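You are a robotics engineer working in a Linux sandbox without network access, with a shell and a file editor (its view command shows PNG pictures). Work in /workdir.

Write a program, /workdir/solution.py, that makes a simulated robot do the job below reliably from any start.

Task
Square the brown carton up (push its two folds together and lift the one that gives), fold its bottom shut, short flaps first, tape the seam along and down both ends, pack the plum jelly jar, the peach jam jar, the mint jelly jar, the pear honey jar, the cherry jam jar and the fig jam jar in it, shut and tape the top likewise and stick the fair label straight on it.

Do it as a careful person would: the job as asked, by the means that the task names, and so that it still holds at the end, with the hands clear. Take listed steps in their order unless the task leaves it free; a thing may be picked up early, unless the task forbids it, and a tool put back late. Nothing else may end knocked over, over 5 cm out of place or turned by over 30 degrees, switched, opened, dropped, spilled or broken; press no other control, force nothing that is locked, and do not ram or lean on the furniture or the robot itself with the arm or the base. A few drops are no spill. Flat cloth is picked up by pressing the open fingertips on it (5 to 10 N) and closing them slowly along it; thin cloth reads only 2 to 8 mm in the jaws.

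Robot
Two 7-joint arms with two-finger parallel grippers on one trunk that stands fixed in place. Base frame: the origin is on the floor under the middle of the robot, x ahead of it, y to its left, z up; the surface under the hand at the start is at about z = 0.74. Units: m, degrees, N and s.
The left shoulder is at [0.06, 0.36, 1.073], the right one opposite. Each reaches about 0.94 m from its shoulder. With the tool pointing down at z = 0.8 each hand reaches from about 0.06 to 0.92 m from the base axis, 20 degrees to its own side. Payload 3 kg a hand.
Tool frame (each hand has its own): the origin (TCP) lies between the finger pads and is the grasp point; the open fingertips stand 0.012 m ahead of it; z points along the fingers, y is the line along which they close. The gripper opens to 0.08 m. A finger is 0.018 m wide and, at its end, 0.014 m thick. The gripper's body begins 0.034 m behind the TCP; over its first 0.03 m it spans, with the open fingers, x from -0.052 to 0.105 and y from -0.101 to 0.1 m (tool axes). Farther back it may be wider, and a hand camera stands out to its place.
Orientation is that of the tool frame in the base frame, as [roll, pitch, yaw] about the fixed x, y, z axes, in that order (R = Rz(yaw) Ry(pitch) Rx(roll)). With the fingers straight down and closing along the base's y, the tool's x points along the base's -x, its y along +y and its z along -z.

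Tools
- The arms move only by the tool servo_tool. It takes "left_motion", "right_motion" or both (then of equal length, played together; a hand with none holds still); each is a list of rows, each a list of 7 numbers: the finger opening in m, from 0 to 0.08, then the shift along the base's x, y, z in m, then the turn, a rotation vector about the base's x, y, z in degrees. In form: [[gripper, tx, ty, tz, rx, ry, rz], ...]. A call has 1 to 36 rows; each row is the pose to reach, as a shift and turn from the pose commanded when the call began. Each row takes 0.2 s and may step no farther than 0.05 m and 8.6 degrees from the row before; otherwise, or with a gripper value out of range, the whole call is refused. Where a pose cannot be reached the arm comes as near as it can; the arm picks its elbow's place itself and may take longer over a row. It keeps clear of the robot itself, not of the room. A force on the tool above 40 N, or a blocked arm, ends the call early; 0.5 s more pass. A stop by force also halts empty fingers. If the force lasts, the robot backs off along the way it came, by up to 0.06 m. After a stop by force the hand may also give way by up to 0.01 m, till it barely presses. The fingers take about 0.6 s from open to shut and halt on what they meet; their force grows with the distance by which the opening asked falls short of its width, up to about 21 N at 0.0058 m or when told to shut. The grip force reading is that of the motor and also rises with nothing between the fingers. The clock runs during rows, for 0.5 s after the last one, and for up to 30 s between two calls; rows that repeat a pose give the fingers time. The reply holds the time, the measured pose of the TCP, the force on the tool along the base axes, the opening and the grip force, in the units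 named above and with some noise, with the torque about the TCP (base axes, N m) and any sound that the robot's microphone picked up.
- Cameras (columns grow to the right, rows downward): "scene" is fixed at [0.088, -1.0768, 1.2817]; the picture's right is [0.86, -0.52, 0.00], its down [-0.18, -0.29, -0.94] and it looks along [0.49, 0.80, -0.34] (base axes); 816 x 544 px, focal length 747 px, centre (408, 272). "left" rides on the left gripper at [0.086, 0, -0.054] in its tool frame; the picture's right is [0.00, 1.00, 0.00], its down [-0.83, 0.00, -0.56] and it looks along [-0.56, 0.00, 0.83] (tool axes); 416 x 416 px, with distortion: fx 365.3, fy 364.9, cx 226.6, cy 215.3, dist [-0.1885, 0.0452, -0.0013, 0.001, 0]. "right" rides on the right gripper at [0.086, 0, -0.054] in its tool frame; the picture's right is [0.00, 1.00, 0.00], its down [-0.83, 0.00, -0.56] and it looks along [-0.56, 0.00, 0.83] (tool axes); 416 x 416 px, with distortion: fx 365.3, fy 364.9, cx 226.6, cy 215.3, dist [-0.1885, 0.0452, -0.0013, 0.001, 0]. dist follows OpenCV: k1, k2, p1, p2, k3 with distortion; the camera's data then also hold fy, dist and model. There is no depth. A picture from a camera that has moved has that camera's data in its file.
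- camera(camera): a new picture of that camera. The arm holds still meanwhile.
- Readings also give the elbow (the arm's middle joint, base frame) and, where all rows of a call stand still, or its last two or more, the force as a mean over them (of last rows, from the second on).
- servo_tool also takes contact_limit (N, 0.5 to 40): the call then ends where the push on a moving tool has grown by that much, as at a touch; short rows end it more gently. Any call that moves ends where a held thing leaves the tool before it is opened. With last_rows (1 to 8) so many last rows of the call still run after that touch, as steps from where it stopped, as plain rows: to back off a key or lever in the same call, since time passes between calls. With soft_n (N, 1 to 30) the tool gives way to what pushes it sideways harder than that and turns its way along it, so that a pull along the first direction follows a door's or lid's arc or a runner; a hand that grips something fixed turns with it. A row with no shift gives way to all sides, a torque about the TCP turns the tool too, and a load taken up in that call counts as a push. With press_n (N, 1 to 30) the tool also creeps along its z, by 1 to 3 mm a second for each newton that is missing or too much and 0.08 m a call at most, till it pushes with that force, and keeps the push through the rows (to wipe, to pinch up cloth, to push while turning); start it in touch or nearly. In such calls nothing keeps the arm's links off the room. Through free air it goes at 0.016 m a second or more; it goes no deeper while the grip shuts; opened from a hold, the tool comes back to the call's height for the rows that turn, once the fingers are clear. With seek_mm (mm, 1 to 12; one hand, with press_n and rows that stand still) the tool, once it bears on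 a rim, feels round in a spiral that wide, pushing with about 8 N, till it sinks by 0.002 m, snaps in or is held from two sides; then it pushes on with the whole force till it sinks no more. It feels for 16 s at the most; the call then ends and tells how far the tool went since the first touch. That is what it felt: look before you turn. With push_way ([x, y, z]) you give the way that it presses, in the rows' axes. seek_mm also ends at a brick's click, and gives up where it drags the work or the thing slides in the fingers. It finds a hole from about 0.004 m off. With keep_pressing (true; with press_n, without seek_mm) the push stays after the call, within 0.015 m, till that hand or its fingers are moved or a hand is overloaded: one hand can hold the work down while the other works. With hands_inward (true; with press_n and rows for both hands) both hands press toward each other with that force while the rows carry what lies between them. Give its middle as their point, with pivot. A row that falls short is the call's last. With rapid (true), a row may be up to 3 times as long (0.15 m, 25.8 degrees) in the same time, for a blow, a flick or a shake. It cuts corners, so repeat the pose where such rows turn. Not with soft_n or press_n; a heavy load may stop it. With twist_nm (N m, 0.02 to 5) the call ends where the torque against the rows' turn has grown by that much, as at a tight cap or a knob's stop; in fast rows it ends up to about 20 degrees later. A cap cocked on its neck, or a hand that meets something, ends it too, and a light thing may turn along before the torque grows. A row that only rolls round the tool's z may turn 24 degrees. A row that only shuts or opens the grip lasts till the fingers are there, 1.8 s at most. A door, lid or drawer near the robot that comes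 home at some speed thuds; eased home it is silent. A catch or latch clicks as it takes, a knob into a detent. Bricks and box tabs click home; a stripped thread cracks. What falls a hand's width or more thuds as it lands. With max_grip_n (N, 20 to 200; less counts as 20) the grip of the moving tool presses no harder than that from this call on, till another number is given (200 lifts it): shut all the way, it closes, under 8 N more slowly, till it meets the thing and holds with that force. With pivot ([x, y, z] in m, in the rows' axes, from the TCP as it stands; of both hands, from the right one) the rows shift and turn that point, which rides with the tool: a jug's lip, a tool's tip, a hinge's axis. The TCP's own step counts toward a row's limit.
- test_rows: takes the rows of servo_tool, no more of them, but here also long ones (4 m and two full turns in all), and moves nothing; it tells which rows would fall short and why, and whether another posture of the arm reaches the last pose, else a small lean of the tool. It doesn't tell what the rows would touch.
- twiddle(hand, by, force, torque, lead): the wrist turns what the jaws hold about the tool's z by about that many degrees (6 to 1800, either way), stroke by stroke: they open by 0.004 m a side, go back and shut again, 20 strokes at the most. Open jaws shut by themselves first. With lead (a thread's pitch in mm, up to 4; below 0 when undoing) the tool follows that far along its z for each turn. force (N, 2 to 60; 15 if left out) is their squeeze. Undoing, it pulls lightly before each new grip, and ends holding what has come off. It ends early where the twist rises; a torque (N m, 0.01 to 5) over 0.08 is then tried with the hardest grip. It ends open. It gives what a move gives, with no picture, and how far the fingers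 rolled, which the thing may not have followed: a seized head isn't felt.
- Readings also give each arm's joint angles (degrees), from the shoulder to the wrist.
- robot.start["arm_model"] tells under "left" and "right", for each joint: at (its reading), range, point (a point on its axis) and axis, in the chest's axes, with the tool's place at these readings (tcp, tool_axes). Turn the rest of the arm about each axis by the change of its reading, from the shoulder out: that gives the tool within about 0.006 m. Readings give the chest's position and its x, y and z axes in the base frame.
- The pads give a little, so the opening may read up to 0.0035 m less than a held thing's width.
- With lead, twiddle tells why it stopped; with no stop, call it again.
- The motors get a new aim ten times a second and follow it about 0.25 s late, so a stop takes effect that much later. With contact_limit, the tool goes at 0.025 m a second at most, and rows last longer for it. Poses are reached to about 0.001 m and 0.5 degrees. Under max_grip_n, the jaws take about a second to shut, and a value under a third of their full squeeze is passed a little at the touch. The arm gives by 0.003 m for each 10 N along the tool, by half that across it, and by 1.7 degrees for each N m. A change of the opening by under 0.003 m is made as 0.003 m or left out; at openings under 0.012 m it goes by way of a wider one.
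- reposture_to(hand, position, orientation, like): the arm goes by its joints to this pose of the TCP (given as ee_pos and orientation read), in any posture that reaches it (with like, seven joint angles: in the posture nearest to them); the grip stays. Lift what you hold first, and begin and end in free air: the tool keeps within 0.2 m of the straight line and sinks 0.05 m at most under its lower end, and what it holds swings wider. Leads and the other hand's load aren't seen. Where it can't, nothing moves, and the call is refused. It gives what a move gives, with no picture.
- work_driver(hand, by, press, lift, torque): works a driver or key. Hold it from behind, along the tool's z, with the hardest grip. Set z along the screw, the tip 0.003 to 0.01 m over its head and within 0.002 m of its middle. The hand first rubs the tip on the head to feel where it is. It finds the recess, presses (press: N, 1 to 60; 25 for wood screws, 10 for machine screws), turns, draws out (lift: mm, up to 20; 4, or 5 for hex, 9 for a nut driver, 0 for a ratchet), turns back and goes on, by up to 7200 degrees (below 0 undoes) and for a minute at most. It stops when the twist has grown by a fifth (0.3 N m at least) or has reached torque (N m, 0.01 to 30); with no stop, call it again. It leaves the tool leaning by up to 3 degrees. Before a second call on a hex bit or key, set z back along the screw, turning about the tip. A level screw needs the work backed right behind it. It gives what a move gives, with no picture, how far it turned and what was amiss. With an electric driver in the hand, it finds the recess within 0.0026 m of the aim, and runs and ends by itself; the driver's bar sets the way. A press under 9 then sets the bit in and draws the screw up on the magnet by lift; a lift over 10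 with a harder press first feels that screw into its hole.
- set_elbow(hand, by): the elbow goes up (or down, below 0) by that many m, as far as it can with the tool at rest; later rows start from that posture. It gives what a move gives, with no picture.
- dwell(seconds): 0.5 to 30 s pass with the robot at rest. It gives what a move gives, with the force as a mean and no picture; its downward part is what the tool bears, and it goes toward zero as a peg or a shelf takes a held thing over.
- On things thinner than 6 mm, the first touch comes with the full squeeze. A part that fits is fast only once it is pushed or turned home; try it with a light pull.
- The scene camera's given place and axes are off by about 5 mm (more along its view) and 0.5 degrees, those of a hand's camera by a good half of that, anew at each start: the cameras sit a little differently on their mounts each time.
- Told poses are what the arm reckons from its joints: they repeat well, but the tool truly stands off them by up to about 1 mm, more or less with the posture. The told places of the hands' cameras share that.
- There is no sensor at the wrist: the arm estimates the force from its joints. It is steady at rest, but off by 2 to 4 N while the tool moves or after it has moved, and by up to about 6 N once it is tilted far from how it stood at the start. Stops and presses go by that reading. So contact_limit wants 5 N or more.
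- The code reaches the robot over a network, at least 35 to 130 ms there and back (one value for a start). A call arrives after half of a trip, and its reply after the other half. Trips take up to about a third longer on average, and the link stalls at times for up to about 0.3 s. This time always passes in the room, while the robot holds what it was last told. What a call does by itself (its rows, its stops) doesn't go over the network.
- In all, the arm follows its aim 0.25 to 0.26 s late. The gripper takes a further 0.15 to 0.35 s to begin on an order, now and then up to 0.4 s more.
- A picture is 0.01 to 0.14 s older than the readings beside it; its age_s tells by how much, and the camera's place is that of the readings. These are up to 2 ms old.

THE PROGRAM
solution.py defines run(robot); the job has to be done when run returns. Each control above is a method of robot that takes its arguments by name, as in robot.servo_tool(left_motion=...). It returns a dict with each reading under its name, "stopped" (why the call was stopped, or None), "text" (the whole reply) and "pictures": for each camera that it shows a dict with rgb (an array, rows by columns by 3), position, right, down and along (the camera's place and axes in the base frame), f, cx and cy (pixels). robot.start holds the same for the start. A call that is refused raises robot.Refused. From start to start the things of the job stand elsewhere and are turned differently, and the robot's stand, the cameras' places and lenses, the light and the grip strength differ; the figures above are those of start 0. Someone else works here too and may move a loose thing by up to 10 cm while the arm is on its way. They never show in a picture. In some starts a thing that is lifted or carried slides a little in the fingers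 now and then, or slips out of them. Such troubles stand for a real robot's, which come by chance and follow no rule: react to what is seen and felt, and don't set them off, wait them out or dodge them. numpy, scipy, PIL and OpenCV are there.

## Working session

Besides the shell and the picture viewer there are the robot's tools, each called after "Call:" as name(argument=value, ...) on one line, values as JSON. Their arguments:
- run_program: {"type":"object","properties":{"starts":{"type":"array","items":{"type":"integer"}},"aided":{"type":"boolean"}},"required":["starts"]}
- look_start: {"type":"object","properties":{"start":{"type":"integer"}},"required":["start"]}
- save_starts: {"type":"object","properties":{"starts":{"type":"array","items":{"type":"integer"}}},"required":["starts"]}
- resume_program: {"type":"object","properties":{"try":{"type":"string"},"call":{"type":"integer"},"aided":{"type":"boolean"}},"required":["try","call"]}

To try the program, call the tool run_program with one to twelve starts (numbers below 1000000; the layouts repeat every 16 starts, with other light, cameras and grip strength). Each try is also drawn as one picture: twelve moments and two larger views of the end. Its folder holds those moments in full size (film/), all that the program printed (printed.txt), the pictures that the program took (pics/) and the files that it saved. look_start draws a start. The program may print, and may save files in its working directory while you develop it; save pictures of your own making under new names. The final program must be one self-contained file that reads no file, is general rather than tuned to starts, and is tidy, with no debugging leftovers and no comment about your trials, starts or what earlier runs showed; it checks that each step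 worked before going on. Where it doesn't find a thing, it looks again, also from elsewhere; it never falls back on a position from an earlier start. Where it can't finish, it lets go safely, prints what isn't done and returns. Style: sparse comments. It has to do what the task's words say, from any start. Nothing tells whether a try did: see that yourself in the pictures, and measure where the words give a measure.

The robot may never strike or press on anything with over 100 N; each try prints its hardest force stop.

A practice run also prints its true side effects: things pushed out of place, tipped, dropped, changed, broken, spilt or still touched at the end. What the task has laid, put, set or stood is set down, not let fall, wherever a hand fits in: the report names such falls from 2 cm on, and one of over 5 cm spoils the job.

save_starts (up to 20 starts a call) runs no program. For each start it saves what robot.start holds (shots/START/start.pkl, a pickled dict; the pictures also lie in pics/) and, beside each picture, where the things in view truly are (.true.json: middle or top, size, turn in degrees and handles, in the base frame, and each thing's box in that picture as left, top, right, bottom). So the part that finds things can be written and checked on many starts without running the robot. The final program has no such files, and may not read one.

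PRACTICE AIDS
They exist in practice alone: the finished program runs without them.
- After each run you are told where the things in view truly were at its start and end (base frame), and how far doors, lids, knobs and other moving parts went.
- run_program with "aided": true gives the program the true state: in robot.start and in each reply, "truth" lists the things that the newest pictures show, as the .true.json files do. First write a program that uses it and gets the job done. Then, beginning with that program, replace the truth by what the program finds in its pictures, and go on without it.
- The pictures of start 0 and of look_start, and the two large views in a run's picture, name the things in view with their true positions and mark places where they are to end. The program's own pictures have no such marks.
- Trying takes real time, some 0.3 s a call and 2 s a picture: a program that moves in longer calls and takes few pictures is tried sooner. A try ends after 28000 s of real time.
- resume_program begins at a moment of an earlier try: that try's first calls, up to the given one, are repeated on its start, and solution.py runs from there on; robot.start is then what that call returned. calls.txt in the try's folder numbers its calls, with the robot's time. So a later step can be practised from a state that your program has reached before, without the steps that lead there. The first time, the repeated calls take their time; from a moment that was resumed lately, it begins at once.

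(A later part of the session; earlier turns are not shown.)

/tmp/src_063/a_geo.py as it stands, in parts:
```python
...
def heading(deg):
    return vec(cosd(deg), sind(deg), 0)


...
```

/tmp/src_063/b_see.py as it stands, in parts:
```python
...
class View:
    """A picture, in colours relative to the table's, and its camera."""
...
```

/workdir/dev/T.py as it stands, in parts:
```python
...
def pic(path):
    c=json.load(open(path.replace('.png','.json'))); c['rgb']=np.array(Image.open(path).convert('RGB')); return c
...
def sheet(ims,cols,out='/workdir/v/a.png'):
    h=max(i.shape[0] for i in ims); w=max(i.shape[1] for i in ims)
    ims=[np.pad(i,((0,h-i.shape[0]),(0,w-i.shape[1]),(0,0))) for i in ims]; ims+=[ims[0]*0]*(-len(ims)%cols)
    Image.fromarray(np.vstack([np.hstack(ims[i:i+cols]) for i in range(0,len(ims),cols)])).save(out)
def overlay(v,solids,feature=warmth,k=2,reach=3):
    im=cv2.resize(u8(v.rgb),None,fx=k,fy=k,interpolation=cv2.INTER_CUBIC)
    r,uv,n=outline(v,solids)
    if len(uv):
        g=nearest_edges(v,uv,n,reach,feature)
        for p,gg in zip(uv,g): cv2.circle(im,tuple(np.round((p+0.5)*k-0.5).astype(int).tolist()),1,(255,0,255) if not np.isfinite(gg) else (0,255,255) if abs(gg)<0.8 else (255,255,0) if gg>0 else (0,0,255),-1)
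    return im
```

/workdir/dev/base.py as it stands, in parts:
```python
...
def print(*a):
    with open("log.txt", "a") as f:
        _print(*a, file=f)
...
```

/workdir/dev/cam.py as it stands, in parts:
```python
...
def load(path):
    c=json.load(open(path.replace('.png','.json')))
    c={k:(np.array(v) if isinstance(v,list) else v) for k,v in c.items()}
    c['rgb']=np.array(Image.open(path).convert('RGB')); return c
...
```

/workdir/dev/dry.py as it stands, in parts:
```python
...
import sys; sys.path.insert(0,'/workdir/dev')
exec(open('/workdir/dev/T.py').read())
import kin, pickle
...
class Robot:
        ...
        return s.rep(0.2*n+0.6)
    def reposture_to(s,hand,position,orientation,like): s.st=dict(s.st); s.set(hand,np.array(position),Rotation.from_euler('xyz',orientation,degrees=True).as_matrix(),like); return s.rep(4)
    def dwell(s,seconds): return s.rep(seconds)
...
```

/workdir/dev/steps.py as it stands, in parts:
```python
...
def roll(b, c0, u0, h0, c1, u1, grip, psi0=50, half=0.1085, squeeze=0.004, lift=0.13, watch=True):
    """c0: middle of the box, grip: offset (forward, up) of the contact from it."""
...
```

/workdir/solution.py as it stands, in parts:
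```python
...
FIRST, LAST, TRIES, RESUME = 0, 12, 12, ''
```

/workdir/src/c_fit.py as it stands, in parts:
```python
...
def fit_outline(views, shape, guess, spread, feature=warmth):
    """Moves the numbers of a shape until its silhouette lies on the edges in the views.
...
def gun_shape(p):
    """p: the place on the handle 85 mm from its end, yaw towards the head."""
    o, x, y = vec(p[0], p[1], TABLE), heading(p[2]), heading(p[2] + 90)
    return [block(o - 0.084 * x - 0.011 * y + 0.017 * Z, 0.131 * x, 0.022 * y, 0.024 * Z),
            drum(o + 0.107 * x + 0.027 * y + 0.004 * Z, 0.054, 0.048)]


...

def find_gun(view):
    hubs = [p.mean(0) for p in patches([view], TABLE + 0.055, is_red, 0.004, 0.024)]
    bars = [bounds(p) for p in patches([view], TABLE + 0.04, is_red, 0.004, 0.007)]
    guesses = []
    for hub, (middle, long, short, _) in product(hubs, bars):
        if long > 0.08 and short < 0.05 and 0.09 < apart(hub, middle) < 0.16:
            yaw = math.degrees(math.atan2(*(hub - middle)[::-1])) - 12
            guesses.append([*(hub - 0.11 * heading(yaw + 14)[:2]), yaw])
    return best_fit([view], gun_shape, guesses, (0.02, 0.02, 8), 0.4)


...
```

```bash
cd /workdir && grep -n "FIT@" runs/064_start40/log.txt | sed -n '1,200p' | cut -c1-170 | grep -v "C\[" | head -40; ls runs/064_start40/pics | tail -12; ls runs/064_start40/fit2* ; cat dev/T.py
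```

```text
5:  FIT@6 [0.7608 0.2651] [19.7] share [0.85] sd [0.6 0.4] [0.7] err [-1.2 -3.9] dyaw -0.3 
7:  FIT@8 [ 0.6801 -0.5219] [-16.3] share [0.82] sd [0.7 0.4] [0.3]  
38:  FIT@43 [0.7607 0.2651] [19.8] share [0.79] sd [0.6 0.4] [0.7] err [-1.3 -3.9] dyaw -0.2 
40:  FIT@45 [ 0.6799 -0.5218] [-16.2] share [0.82] sd [0.7 0.4] [0.3] err [ 0.4 -3.4] dyaw -0.2 
201:  FIT@222 [ 0.6783 -0.5196] [-15.8] share [0.72] sd [0.6 0.3] [0.2] err [-1.2 -0.7] dyaw 0.2 
203:  FIT@224 [ 0.6785 -0.5196] [-15.8] share [0.72] sd [0.6 0.3] [0.2] err [-1.  -0.6] dyaw 0.2 
228:  FIT@247 [ 0.6632 -0.5324] [-20.2] share [0.53] sd [0.8 6.1] [3.2] err [-2.8 10.2] dyaw -17.2 
230:  FIT@249 [ 0.664  -0.5287] [-22.] share [0.54] sd [0.7 3.4] [1.8] err [-2.4 11.7] dyaw -19.0 
232:  FIT@251 [ 0.6644 -0.5246] [-24.2] share [0.54] sd [0.6 1.9] [1.] err [-2.4 13.3] dyaw -21.2 
254:  FIT@272 [ 0.6671 -0.524 ] [-25.] share [0.54] sd [0.6 1.4] [0.8] err [-1.9 14.9] dyaw -23.0 
256:  FIT@274 [ 0.6677 -0.5208] [-26.6] share [0.56] sd [0.6 1.7] [0.9] err [-1.7 16.2] dyaw -24.6 
258:  FIT@276 [ 0.6676 -0.5202] [-26.9] share [0.56] sd [0.6 1.5] [0.8] err [-2.  16.3] dyaw -24.9 
280:  FIT@297 [ 0.6707 -0.5218] [-26.8] share [0.54] sd [0.6 1.5] [0.8] err [-1.9 15.9] dyaw -24.8 
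282:  FIT@299 [ 0.6707 -0.5211] [-27.3] share [0.56] sd [0.6 1.5] [0.8] err [-2.  16.1] dyaw -25.3 
305:  FIT@320 [ 0.6746 -0.5232] [-27.] share [0.53] sd [0.6 1.5] [0.8] err [-2.  16.3] dyaw -25.0 
307:  FIT@322 [ 0.6744 -0.523 ] [-27.] share [0.56] sd [0.6 1.5] [0.8] err [-2.2 16.5] dyaw -25.0 
341_right.json
341_right.png
343_right.json
343_right.png
356_left.json
356_left.png
357_right.json
357_right.png
365_right.json
365_right.png
367_right.json
367_right.png
runs/064_start40/fit202.jpg
runs/064_start40/fit210.jpg
runs/064_start40/fit214.jpg
runs/064_start40/fit222.jpg
runs/064_start40/fit224.jpg
runs/064_start40/fit239.jpg
runs/064_start40/fit247.jpg
runs/064_start40/fit249.jpg
runs/064_start40/fit251.jpg
runs/064_start40/fit264.jpg
runs/064_start40/fit272.jpg
runs/064_start40/fit274.jpg
runs/064_start40/fit276.jpg
runs/064_start40/fit289.jpg
runs/064_start40/fit297.jpg
runs/064_start40/fit299.jpg
import sys, json, glob, time
from PIL import Image
import numpy as np
np.set_printoptions(precision=4,suppress=True,linewidth=200)
for f in sorted(glob.glob('/workdir/src/[a-z]_*.py')): exec(compile(open(f).read(),f,'exec'))
def pic(path):
    c=json.load(open(path.replace('.png','.json'))); c['rgb']=np.array(Image.open(path).convert('RGB')); return c
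def u8(rgb,k=140): return np.clip(rgb*k,0,255).astype(np.uint8)
def sheet(ims,cols,out='/workdir/v/a.png'):
    h=max(i.shape[0] for i in ims); w=max(i.shape[1] for i in ims)
    ims=[np.pad(i,((0,h-i.shape[0]),(0,w-i.shape[1]),(0,0))) for i in ims]; ims+=[ims[0]*0]*(-len(ims)%cols)
    Image.fromarray(np.vstack([np.hstack(ims[i:i+cols]) for i in range(0,len(ims),cols)])).save(out)
def overlay(v,solids,feature=warmth,k=2,reach=3):
    im=cv2.resize(u8(v.rgb),None,fx=k,fy=k,interpolation=cv2.INTER_CUBIC)
    r,uv,n=outline(v,solids)
    if len(uv):
        g=nearest_edges(v,uv,n,reach,feature)
        for p,gg in zip(uv,g): cv2.circle(im,tuple(np.round((p+0.5)*k-0.5).astype(int).tolist()),1,(255,0,255) if not np.isfinite(gg) else (0,255,255) if abs(gg)<0.8 else (255,255,0) if gg>0 else (0,0,255),-1)
    return im
```

```bash
cd /workdir && cp -r src /tmp/src_064 && python - <<'E'
import re
p='src/c_fit.py'; s=open(p).read()
s=s.replace('''def find_gun(view):
    hubs''','''def find_gun(view, *expected):
    hubs''')
s=s.replace('''    guesses = []
    for hub, (middle, long, short, _) in product(hubs, bars):''','''    guesses = list(expected)
    for hub, (middle, long, short, _) in product(hubs, bars):''')
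s=s.replace('return best_fit([view], gun_shape, guesses, (0.02, 0.02, 8), 0.4)','return best_fit([view], gun_shape, guesses, (0.02, 0.02, 8), 0.6)')
open(p,'w').write(s)
E
cat > /tmp/g.py <<'E'
exec(open('/workdir/dev/T.py').read())
import os
_bf=best_fit
def best_fit(views, shape, guesses, spread, least, feature=warmth):
    fits = [fit_outline(views, shape, guess, spread, feature) for guess in guesses]
    global LAST; LAST=[(f[0].round(3).tolist(),round(f[1],2)) for f in fits]
    return _bf(views, shape, guesses, spread, least, feature)
for d in sorted(glob.glob('/workdir/runs/064*')):
    gain=None; out=[]
    for f in sorted(glob.glob(d+'/pics/*_right.png')):
        c=json.load(open(f.replace('.png','.json')))
        p=c['position']
        if gain is None and abs(p[2]-1.214)<0.01: gain=View(pic(f)).gain
        close=abs(p[2]-0.988)<0.004 and p[1]<-0.3
        far=abs(p[2]-1.214)<0.004 and abs(p[1]+0.35)<0.02
        if close or (far and not out):
            v=View(pic(f),gain); g=find_gun(v); out.append((os.path.basename(f)[:3],'C' if close else 'F',LAST))
    print(d[-7:]); 
    for o in out[:2]+out[-1:]: print('   ',o)
E
python /tmp/g.py
```

```text
start32
    ('004', 'F', [([0.657, -0.528, -7.081], np.float64(0.78))])
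    ('121', 'C', [])
    ('490', 'C', [([0.657, -0.527, -7.158], np.float64(0.74))])
start33
    ('004', 'F', [([0.754, -0.504, -15.206], np.float64(0.73))])
    ('097', 'C', [])
    ('449', 'C', [([0.756, -0.502, -15.437], np.float64(0.5))])
start34
    ('004', 'F', [([0.744, -0.506, 3.492], np.float64(0.8))])
    ('097', 'C', [])
    ('443', 'C', [([0.747, -0.507, 3.659], np.float64(0.76))])
start35
    ('004', 'F', [([0.746, -0.512, -9.831], np.float64(0.82))])
    ('097', 'C', [])
    ('441', 'C', [([0.747, -0.51, -9.383], np.float64(0.64))])
start36
    ('004', 'F', [([0.688, -0.519, 0.145], np.float64(0.83))])
    ('096', 'C', [])
    ('443', 'C', [([0.689, -0.517, 0.185], np.float64(0.59))])
start37
    ('004', 'F', [([0.767, -0.507, -2.299], np.float64(0.75))])
    ('097', 'C', [])
    ('440', 'C', [([0.768, -0.507, -2.315], np.float64(0.67))])
start38
    ('004', 'F', [([0.753, -0.528, -3.914], np.float64(0.85))])
    ('097', 'C', [])
    ('501', 'C', [([0.749, -0.525, -3.987], np.float64(0.56))])
start39
    ('004', 'F', [([0.777, -0.549, 16.585], np.float64(0.85))])
    ('097', 'C', [])
    ('442', 'C', [([0.778, -0.545, 16.621], np.float64(0.56))])
start40
    ('004', 'F', [([0.68, -0.522, -16.259], np.float64(0.82))])
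    ('127', 'C', [])
    ('367', 'C', [([0.674, -0.573, -1.78], np.float64(0.83))])
start41
    ('004', 'F', [([0.702, -0.497, 0.018], np.float64(0.84))])
    ('096', 'C', [])
    ('450', 'C', [([0.743, -0.549, -15.126], np.float64(0.53))])
```

```bash
cd /workdir && cat > /tmp/g2.py <<'E'
exec(open('/workdir/dev/T.py').read())
ims=[]
for d,n,g in (('33','449',[0.756,-0.502,-15.4]),('41','450',[0.743,-0.549,-15.1]),('38','501',[0.749,-0.525,-4]),('39','442',[0.778,-0.545,16.6]),('40','367',[0.674,-0.573,-1.8]),('32','490',[0.657,-0.527,-7.2])):
    d='/workdir/runs/064_start'+d
    gain=View(pic(d+'/pics/004_right.png')).gain
    v=View(pic(d+f'/pics/{n}_right.png'),gain)
    p,s,sd=fit_outline([v],gun_shape,g,(0.02,0.02,8)); print(p,s,sd)
    ims.append(overlay(v,gun_shape(p),k=1.4))
sheet(ims,3)
E
python /tmp/g2.py
```

```text
[  0.7563  -0.5018 -15.4216] 0.4953271028037383 [0.0007 0.0003 0.2332]
[  0.7434  -0.5494 -15.1269] 0.5315315315315315 [0.0007 0.0003 0.1754]
[ 0.7492 -0.5251 -3.989 ] 0.5596330275229358 [0.0007 0.0002 0.1836]
[ 0.7782 -0.5454 16.6347] 0.5596330275229358 [0.0006 0.0003 0.1807]
[ 0.6736 -0.5729 -1.7785] 0.828125 [0.0004 0.0002 0.1404]
[ 0.6575 -0.5274 -7.1675] 0.7383177570093458 [0.0005 0.0003 0.1962]
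```

View /workdir/v/a.png

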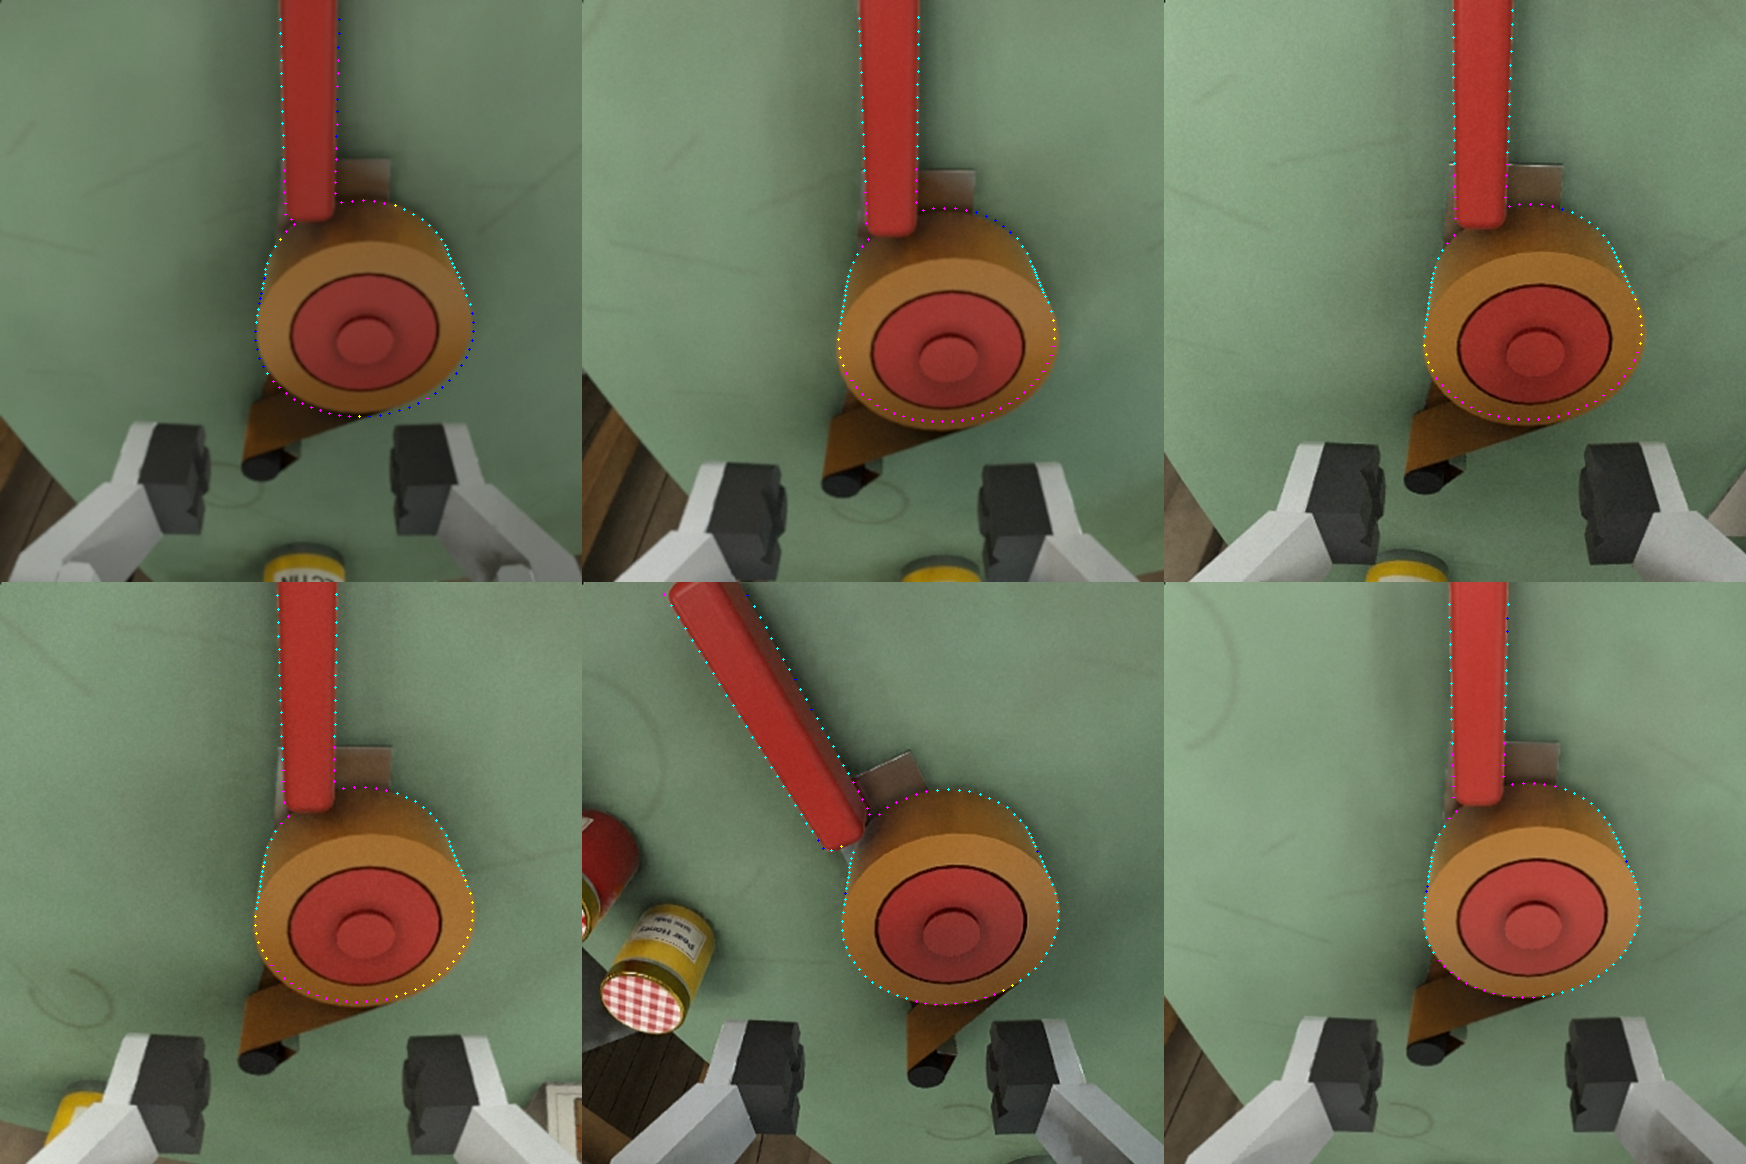

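```bash
cd /workdir && for d in runs/063* runs/064*; do echo -n "$d: "; grep "FIT@" $d/log.txt | grep -v "C\[" | grep -E "\] \[-?[0-9.]+\] share" | awk '{ if ($0 ~ /-0\.[4-6][0-9]*\] \[/) print }' | sed -E 's/.*share \[([0-9., ]+)\].*/\1/' | tr '\n' ' '; echo; done
```

```text
runs/063_start16: 0.61 0.59 0.59 0.6 0.0 0.82 0.57 0.58 
runs/063_start17: 0.78 0.74 0.72 0.72 0.73 
runs/063_start18: 0.8 0.74 0.74 0.75 0.75 0.74 
runs/063_start19: 0.84 0.84 0.58 0.67 0.61 0.56 
runs/063_start20: 0.85 0.69 0.66 0.0 0.0 0.0 0.0 
runs/063_start22: 0.82 0.82 0.74 0.75 0.76 
runs/063_start24: 0.82 0.73 0.74 0.72 0.72 
runs/063_start25: 0.82 0.81 0.78 0.82 0.79 0.8 0.8 0.8 0.8 0.82 
runs/064_start32: 0.82 0.7 0.69 0.73 0.72 
runs/064_start33: 0.77 0.7 0.72 0.69 0.7 
runs/064_start34: 0.79 0.73 0.71 0.73 
runs/064_start35: 0.81 0.64 0.63 0.7 
runs/064_start36: 0.83 0.67 0.74 0.74 0.73 
runs/064_start37: 0.79 0.76 0.77 
runs/064_start38: 0.83 0.59 0.6 0.59 0.59 
runs/064_start39: 0.86 0.58 0.61 0.6 0.6 
runs/064_start40: 0.82 0.82 0.72 0.72 0.53 0.54 0.54 0.56 0.56 0.54 0.56 0.53 
runs/064_start41: 0.83 0.56 0.62 0.0 0.81 0.58 0.58 
```

```bash
cd /workdir && python - <<'E'
p='src/c_fit.py'; s=open(p).read()
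s=s.replace('def find_gun(view, *expected):','def find_gun(view):').replace('guesses = list(expected)','guesses = []')
s=s.replace('''guesses.append([*(hub - 0.11 * heading(yaw + 14)[:2]), yaw])''','''guesses.append([*(hub - 0.11 * heading(yaw + 14)[:2]), yaw, 0.054])''')
s=s.replace('(0.02, 0.02, 8), 0.6)','(0.02, 0.02, 8, 0.003), 0.5)')
s=s.replace('yaw towards the head."""','yaw towards the head, radius of the roll."""')
s=s.replace('+ 0.004 * Z, 0.054, 0.048)]','+ 0.004 * Z, p[3], 0.048)]')
open(p,'w').write(s)
E
cat > /tmp/g.py <<'E'
exec(open('/workdir/dev/T.py').read())
import os,pickle
_bf=best_fit
def best_fit(views, shape, guesses, spread, least, feature=warmth):
    fits = [fit_outline(views, shape, guess, spread, feature) for guess in guesses]
    global LAST; LAST=[(f[0].round(4).tolist(),round(float(f[1]),2)) for f in fits]
    return _bf(views, shape, guesses, spread, least, feature)
for d in sorted(glob.glob('/workdir/runs/064*')):
    st=pickle.load(open(d+'/state03.pkl','rb')); out=[]
    for f in sorted(glob.glob(d+'/pics/*_right.png')):
        c=json.load(open(f.replace('.png','.json')))
        p=c['position']
        close=abs(p[2]-0.988)<0.004 and -0.62<p[1]<-0.3
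        far=abs(p[2]-1.214)<0.004 and abs(p[1]+0.35)<0.02
        if close or (far and not out):
            v=View(pic(f),st['gain']['right'],st['mount']['right']); g=find_gun(v); out.append((os.path.basename(f)[:3],'C' if close else 'F',LAST))
    print(d[-7:]); 
    for o in out[:2]+out[-1:]: print('   ',o)
E
python /tmp/g.py; grep -h "red tape gun" -A3 shots/*/pics/*right.true.json 2>/dev/null | head -20
```

```text
start32
    ('004', 'F', [([0.6601, -0.5262, -7.0365, 0.0544], 0.8)])
    ('268', 'C', [([0.6591, -0.5254, -6.634, 0.0546], 0.73)])
    ('490', 'C', [([0.6601, -0.5257, -6.9248, 0.0545], 0.73)])
start33
    ('004', 'F', [([0.7593, -0.4983, -14.6993, 0.0539], 0.78)])
    ('218', 'C', [([0.7572, -0.4986, -14.6339, 0.0537], 0.72)])
    ('449', 'C', [([0.7604, -0.4981, -14.8009, 0.0541], 0.67)])
start34
    ('004', 'F', [([0.747, -0.5067, 3.5176, 0.0541], 0.82)])
    ('218', 'C', [([0.7474, -0.5069, 3.7568, 0.0544], 0.76)])
    ('443', 'C', [([0.749, -0.5071, 3.7826, 0.0545], 0.74)])
start35
    ('004', 'F', [([0.7495, -0.5094, -9.6739, 0.0541], 0.82)])
    ('219', 'C', [([0.7502, -0.5093, -9.2477, 0.0547], 0.72)])
    ('441', 'C', [([0.7505, -0.5091, -9.1272, 0.0547], 0.73)])
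start36
    ('004', 'F', [([0.6877, -0.5139, 0.1709, 0.0543], 0.83)])
    ('217', 'C', [([0.6884, -0.5131, 0.5143, 0.0546], 0.73)])
    ('443', 'C', [([0.6904, -0.5128, 0.3381, 0.0547], 0.77)])
start37
    ('004', 'F', [([0.7659, -0.5068, -2.1333, 0.0539], 0.8)])
    ('218', 'C', [([0.7649, -0.5072, -2.0295, 0.054], 0.76)])
    ('440', 'C', [([0.7658, -0.507, -1.9519, 0.054], 0.77)])
start38
    ('004', 'F', [([0.7536, -0.5258, -3.7194, 0.0544], 0.83)])
    ('218', 'C', [([0.7525, -0.5253, -3.3108, 0.0548], 0.73)])
    ('501', 'C', [([0.7535, -0.5253, -3.4575, 0.055], 0.72)])
start39
    ('004', 'F', [([0.7781, -0.5436, 16.5509, 0.0543], 0.85)])
    ('218', 'C', [([0.779, -0.5421, 16.9883, 0.055], 0.71)])
    ('442', 'C', [([0.7799, -0.5414, 16.8283, 0.0549], 0.73)])
start40
    ('004', 'F', [([0.6792, -0.5194, -16.136, 0.0541], 0.82)])
    ('261', 'C', [([0.6791, -0.5198, -15.7725, 0.0546], 0.73)])
    ('367', 'C', [([0.6748, -0.5715, -1.6489, 0.0545], 0.83)])
start41
    ('004', 'F', [([0.6997, -0.4912, -0.0643, 0.0543], 0.82)])
    ('217', 'C', [([0.7004, -0.4925, 0.2931, 0.055], 0.74)])
    ('450', 'C', [([0.7459, -0.5459, -14.8869, 0.055], 0.75)])
{"time_s": 0.0, "things": [{"name": "brown carton", "centre": [0.713, -0.047, 0.742], "size": [0.21, 0.091, 0.004], "yaw": -100.0, "tilt": 0, "foot_top_z": [0.74, 0.743]}, {"name": "plum jelly jar", "centre": [0.63, 0.163, 0.772], "size": [0.052, 0.052, 0.065], "yaw": -56.0, "tilt": 0, "foot_top_z": [0.74, 0.805]}, {"name": "brown carton inside", "top": [0.674, -0.041, 0.816], "size": [0.198, 0.133], "yaw": -100.0}, {"name": "peach jam jar", "centre": [0.731, 0.166, 0.772], "size": [0.052, 0.052, 0.065], "yaw": -32.0, "tilt": 0, "foot_top_z": [0.74, 0.805]}, {"name": "mint jelly jar", "centre": [0.911, 0.106, 0.772], "size":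 [0.052, 0.052, 0.065], "yaw": -48.0, "tilt": 0, "foot_top_z": [0.74, 0.805]}, {"name": "pear honey jar", "centre": [0.666, -0.329, 0.772], "size": [0.052, 0.052, 0.065], "yaw": -147.0, "tilt": 0, "foot_top_z": [0.74, 0.805], "box": [155, 122, 222, 207]}, {"name": "cherry jam jar", "centre": [0.75, -0.342, 0.772], "size": [0.052, 0.052, 0.065], "yaw": -90.0, "tilt": 0, "foot_top_z": [0.74, 0.805], "box": [151, 204, 209, 281]}, {"name": "fig jam jar", "centre": [0.853, -0.341, 0.772], "size": [0.052, 0.052, 0.065], "yaw": -105.0, "tilt": 0, "foot_top_z": [0.74, 0.805], "box": [163, 278, 213, 346]}, {"name": "fair label", "centre": [0.645, 0.315, 0.815], "size": [0.076, 0.1, 0.0], "yaw": -107.0, "tilt": 0, "foot_top_z": [0.814, 0.816]}, {"name": "brown carton right bottom flap", "centre": [0.605, -0.209, 0.744], "handles": [[0.581, -0.181, 0.743]], "moves": "turns", "axis": [0.17, 0.98, -0.03], "pivot": [0.641, -0.215, 0.744], "now": -0.0, "shut_open": [90.0, 0.0], "box": [244, 24, 263, 105]}, {"name": "brown carton back bottom flap", "centre": [0.607, -0.176, 0.751], "handles": [[0.573, -0.205, 0.751]], "moves": "turns", "axis": [-0.17, -0.99, 0.0], "pivot": [0.643, -0.182, 0.751], "now": 0.0, "shut_open": [90.0, 0.0], "box": [244, 19, 468, 152]}, {"name": "brown carton back wall", "centre": [0.688, -0.19, 0.751], "moves": "turns", "axis": [-0.99, 0.17, 0.0], "pivot": [0.67, -0.294, 0.749], "now": 178.0, "shut_open": [90.0, 0.0], "box": [222, 106, 454, 230]}, {"name": "label feeder", "centre": [0.677, 0.305, 0.777], "size": [0.12, 0.118, 0.075], "yaw": -107.0, "tilt": 0, "foot_top_z": [0.74, 0.815]}, {"name": "brown carton back top flap", "centre": [0.769, -0.204, 0.751], "handles": [[0.797, -0.209, 0.751]], "moves": "turns", "axis": [0.17, 0.99, 0.0], "pivot": [0.733, -0.198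, 0.751], "now": 0.0, "shut_open": [90.0, 0.0], "box": [214, 199, 412, 279]}, {"name": "brown carton front bottom flap", "centre": [0.631, -0.033, 0.742], "handles": [[0.609, 0.005, 0.742]], "moves": "turns", "axis": [0.17, 0.99, 0.0], "pivot": [0.668, -0.04, 0.742], "now": 0.0, "shut_open": [90.0, 0.0], "box": [424, 59, 468, 150]}, {"name": "red tape gun", "centre": [0.831, -0.499, 0.769], "size": [0.307, 0.125, 0.058], "yaw": -15.0, "tilt": 0, "foot_top_z": [0.74, 0.798], "handles": [[0.736, -0.493, 0.769]], "box": [4, 166, 114, 373]}]}
--
{"time_s": 0.0, "things": [{"name": "brown carton", "centre": [0.75, -0.028, 0.742], "size": [0.21, 0.091, 0.004], "yaw": -90.0, "tilt": 0, "foot_top_z": [0.74, 0.743]}, {"name": "plum jelly jar", "centre": [0.68, 0.143, 0.772], "size": [0.052, 0.052, 0.065], "yaw": -65.0, "tilt": 0, "foot_top_z": [0.74, 0.805]}, {"name": "brown carton inside", "top": [0.71, -0.028, 0.816], "size": [0.198, 0.133], "yaw": -90.0}, {"name": "peach jam jar", "centre": [0.766, 0.143, 0.772], "size": [0.052, 0.052, 0.065], "yaw": -52.0, "tilt": 0, "foot_top_z": [0.74, 0.805]}, {"name": "mint jelly jar", "centre": [0.852, 0.143, 0.772], "size": [0.052, 0.052, 0.065], "yaw": -74.0, "tilt": 0, "foot_top_z": [0.74, 0.805]}, {"name": "pear honey jar", "centre": [0.68, -0.343, 0.772], "size": [0.052, 0.052, 0.065], "yaw": -120.0, "tilt": 0, "foot_top_z": [0.74, 0.805], "box": [166, 136, 231, 221]}, {"name": "cherry jam jar", "centre": [0.766, -0.343, 0.772], "size": [0.052, 0.052, 0.065], "yaw": -102.0, "tilt": 0, "foot_top_z": [0.74, 0.805], "box": [175, 217, 230, 294]}, {"name": "fig jam jar", "centre": [0.852, -0.343, 0.772], "size": [0.052, 0.052, 0.065], "yaw": -115.0, "tilt": 0, "foot_top_z": [0.74, 0.805], "box": [182, 284, 230, 346]}, {"name": "fair label",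 "centre": [0.778, 0.27, 0.815], "size": [0.076, 0.1, 0.0], "yaw": -90.0, "tilt": 0, "foot_top_z": [0.814, 0.816]}, {"name": "brown carton right bottom flap", "centre": [0.671, -0.205, 0.744], "handles": [[0.643, -0.182, 0.743]], "moves": "turns", "axis": [0.0, 1.0, -0.03], "pivot": [0.708, -0.205, 0.744], "now": -0.0, "shut_open": [90.0, 0.0], "box": [273, 116, 280, 187]}, {"name": "brown carton back bottom flap", "centre": [0.667, -0.173, 0.751], "handles": [[0.639, -0.207, 0.751]], "moves": "turns", "axis": [0.0, -1.0, 0.0], "pivot": [0.704, -0.173, 0.751], "now": 0.0, "shut_open": [90.0, 0.0], "box": [274, 112, 469, 191]}, {"name": "brown carton right wall", "centre": [0.75, -0.206, 0.744], "moves": "turns", "axis": [-1.0, 0.0, 0.0], "pivot": [0.75, -0.133, 0.743], "now": 2.0, "shut_open": [90.0, 0.0], "box": [264, 198, 269, 256]}, {"name": "brown carton back wall", "centre": [0.75, -0.173, 0.751], "moves": "turns", "axis": [-1.0, 0.0, 0.0], "pivot": [0.75, -0.278, 0.749], "now": 178.0, "shut_open": [90.0, 0.0], "box": [264, 187, 469, 262]}, {"name": "red tape gun", "centre": [0.768, -0.475, 0.769], "size": [0.307, 0.125, 0.058], "yaw": 0.0, "tilt": 0, "foot_top_z": [0.74, 0.798], "handles": [[0.675, -0.492, 0.769]], "box": [6, 100, 149, 338]}, {"name": "brown carton left bottom flap", "centre": [0.671, 0.005, 0.748], "handles": [[0.643, -0.018, 0.749]], "moves": "turns", "axis": [0.0, -1.0, 0.03], "pivot": [0.708, 0.005, 0.748], "now": 0.0, "shut_open": [90.0, 0.0]}, {"name": "label feeder", "centre": [0.811, 0.27, 0.777], "size": [0.12, 0.118, 0.075], "yaw": -90.0, "tilt": 0, "foot_top_z": [0.74, 0.815]}]}
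--
{"time_s": 0.0, "things": [{"name": "plum jelly jar", "centre": [0.68, 0.143, 0.772], "size": [0.052, 0.052, 0.065], "yaw": -65.0, "tilt": 0, "foot_top_z": [0.74, 0.805]}, {"name": "brown carton inside", "top": [0.71, -0.028, 0.816], "size": [0.198, 0.133], "yaw": -90.0}, {"name": "peach jam jar", "centre": [0.766, 0.143, 0.772], "size": [0.052, 0.052, 0.065], "yaw": -52.0, "tilt": 0, "foot_top_z": [0.74, 0.805]}, {"name": "mint jelly jar", "centre": [0.852, 0.143, 0.772], "size": [0.052, 0.052, 0.065], "yaw": -74.0, "tilt": 0, "foot_top_z": [0.74, 0.805]}, {"name": "pear honey jar", "centre": [0.68, -0.343, 0.772], "size": [0.052, 0.052, 0.065], "yaw": -120.0, "tilt": 0, "foot_top_z": [0.74, 0.805], "box": [164, 153, 227, 236]}, {"name": "cherry jam jar", "centre": [0.766, -0.343, 0.772], "size": [0.052, 0.052, 0.065], "yaw": -102.0, "tilt": 0, "foot_top_z": [0.74, 0.805], "box": [173, 230, 227, 304]}, {"name": "fig jam jar", "centre": [0.852, -0.343, 0.772], "size": [0.052, 0.052, 0.065], "yaw": -115.0, "tilt": 0, "foot_top_z": [0.74, 0.805], "box": [180, 293, 227, 352]}, {"name": "fair label", "centre": [0.778, 0.27, 0.815], "size": [0.076, 0.1, 0.0], "yaw": -90.0, "tilt": 0, "foot_top_z": [0.814, 0.816]}, {"name": "brown carton right bottom flap", "centre": [0.671, -0.205, 0.744], "handles": [[0.643, -0.182, 0.743]], "moves": "turns", "axis": [0.0, 1.0, -0.03], "pivot": [0.708, -0.205, 0.744], "now": -0.0, "shut_open": [90.0, 0.0], "box": [268, 133, 274, 200]}, {"name": "brown carton back bottom flap", "centre": [0.667, -0.173, 0.751], "handles": [[0.639, -0.207, 0.751]], "moves": "turns", "axis": [0.0, -1.0, 0.0], "pivot": [0.704, -0.173, 0.751], "now": 0.0, "shut_open": [90.0, 0.0], "box": [269, 130, 469, 204]}, {"name": "brown carton back wall", "centre": [0.75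, -0.173, 0.751], "moves": "turns", "axis": [-1.0, 0.0, 0.0], "pivot": [0.75, -0.278, 0.749], "now": 178.0, "shut_open": [90.0, 0.0], "box": [260, 199, 461, 272]}, {"name": "red tape gun", "centre": [0.768, -0.475, 0.769], "size": [0.307, 0.125, 0.058], "yaw": 0.0, "tilt": 0, "foot_top_z": [0.74, 0.798], "handles": [[0.675, -0.492, 0.769]], "box": [9, 119, 148, 344]}, {"name": "brown carton back top flap", "centre": [0.833, -0.173, 0.751], "handles": [[0.861, -0.173, 0.751]], "moves": "turns", "axis": [0.0, 1.0, 0.0], "pivot": [0.796, -0.173, 0.751], "now": 0.0, "shut_open": [90.0, 0.0], "box": [261, 266, 431, 314]}, {"name": "brown carton front bottom flap", "centre": [0.667, -0.028, 0.742], "handles": [[0.639, 0.006, 0.742]], "moves": "turns", "axis": [0.0, 1.0, 0.0], "pivot": [0.704, -0.028, 0.742], "now": 0.0, "shut_open": [90.0, 0.0], "box": [420, 130, 469, 198]}, {"name": "brown carton left bottom flap", "centre": [0.671, 0.005, 0.748], "handles": [[0.643, -0.018, 0.749]], "moves": "turns", "axis": [0.0, -1.0, 0.03], "pivot": [0.708, 0.005, 0.748], "now": 0.0, "shut_open": [90.0, 0.0], "box": [460, 181, 469, 206]}, {"name": "brown carton left wall", "centre": [0.75, 0.005, 0.748], "moves": "turns", "axis": [-1.0, 0.0, 0.0], "pivot": [0.75, -0.068, 0.749], "now": 2.0, "shut_open": [90.0, 0.0], "box": [435, 204, 469, 264]}]}
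--
{"time_s": 0.0, "things": [{"name": "brown carton", "centre": [0.75, -0.028, 0.742], "size": [0.21, 0.091, 0.004], "yaw": -90.0, "tilt": 0, "foot_top_z": [0.74, 0.743]}, {"name": "plum jelly jar", "centre": [0.68, 0.143, 0.772], "size": [0.052, 0.052, 0.065], "yaw": -65.0, "tilt": 0, "foot_top_z": [0.74, 0.805]}, {"name": "brown carton inside", "top": [0.71, -0.028, 0.816], "size": [0.198, 0.133], "yaw": -90.0}, {"name": "peach jam jar", "centre": [0.766, 0.143, 0.772], "size": [0.052, 0.052, 0.065], "yaw": -52.0, "tilt": 0, "foot_top_z": [0.74, 0.805]}, {"name": "mint jelly jar", "centre": [0.852, 0.143, 0.772], "size": [0.052, 0.052, 0.065], "yaw": -74.0, "tilt": 0, "foot_top_z": [0.74, 0.805]}, {"name": "pear honey jar", "centre": [0.68, -0.343, 0.772], "size": [0.052, 0.052, 0.065], "yaw": -120.0, "tilt": 0, "foot_top_z": [0.74, 0.805], "box": [137, 151, 196, 224]}, {"name": "cherry jam jar", "centre": [0.766, -0.343, 0.772], "size": [0.052, 0.052, 0.065], "yaw": -102.0, "tilt": 0, "foot_top_z": [0.74, 0.805], "box": [148, 219, 199, 288]}, {"name": "fig jam jar", "centre": [0.852, -0.343, 0.772], "size": [0.052, 0.052, 0.065], "yaw": -115.0, "tilt": 0, "foot_top_z": [0.74, 0.805], "box": [157, 276, 203, 335]}, {"name": "fair label", "centre": [0.778, 0.27, 0.815], "size": [0.076, 0.1, 0.0], "yaw": -90.0, "tilt": 0, "foot_top_z": [0.814, 0.816]}, {"name": "brown carton right bottom flap", "centre": [0.671, -0.205, 0.744], "handles": [[0.643, -0.182, 0.743]], "moves": "turns", "axis": [0.0, 1.0, -0.03], "pivot": [0.708, -0.205, 0.744], "now": -0.0, "shut_open": [90.0, 0.0]}, {"name": "brown carton back bottom flap", "centre": [0.667, -0.172, 0.751], "handles": [[0.639, -0.206, 0.751]], "moves": "turns", "axis": [0.0, -1.0, 0.0], "pivot": [0.704, -0.172, 0.751], "now":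 0.0, "shut_open": [90.0, 0.0], "box": [236, 131, 434, 197]}, {"name": "brown carton back wall", "centre": [0.75, -0.172, 0.751], "moves": "turns", "axis": [-1.0, 0.0, 0.0], "pivot": [0.75, -0.277, 0.749], "now": 178.0, "shut_open": [90.0, 0.0], "box": [231, 194, 417, 260]}, {"name": "brown carton left bottom flap", "centre": [0.671, 0.005, 0.748], "handles": [[0.643, -0.018, 0.749]], "moves": "turns", "axis": [0.0, -1.0, 0.03], "pivot": [0.708, 0.005, 0.748], "now": 0.0, "shut_open": [90.0, 0.0], "box": [415, 139, 469, 200]}, {"name": "red tape gun", "centre": [0.769, -0.475, 0.769], "size": [0.307, 0.125, 0.058], "yaw": 0.0, "tilt": 0, "foot_top_z": [0.74, 0.798], "handles": [[0.675, -0.492, 0.769]], "box": [3, 119, 129, 328]}, {"name": "brown carton back top flap", "centre": [0.833, -0.172, 0.751], "handles": [[0.861, -0.172, 0.751]], "moves": "turns", "axis": [0.0, 1.0, 0.0], "pivot": [0.796, -0.172, 0.751], "now": 0.0, "shut_open": [90.0, 0.0], "box": [234, 258, 393, 301]}, {"name": "brown carton front bottom flap", "centre": [0.667, -0.028, 0.742], "handles": [[0.639, 0.006, 0.742]], "moves": "turns", "axis": [0.0, 1.0, 0.0], "pivot": [0.704, -0.028, 0.742], "now": 0.0, "shut_open": [90.0, 0.0], "box": [375, 130, 469, 194]}]}
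```

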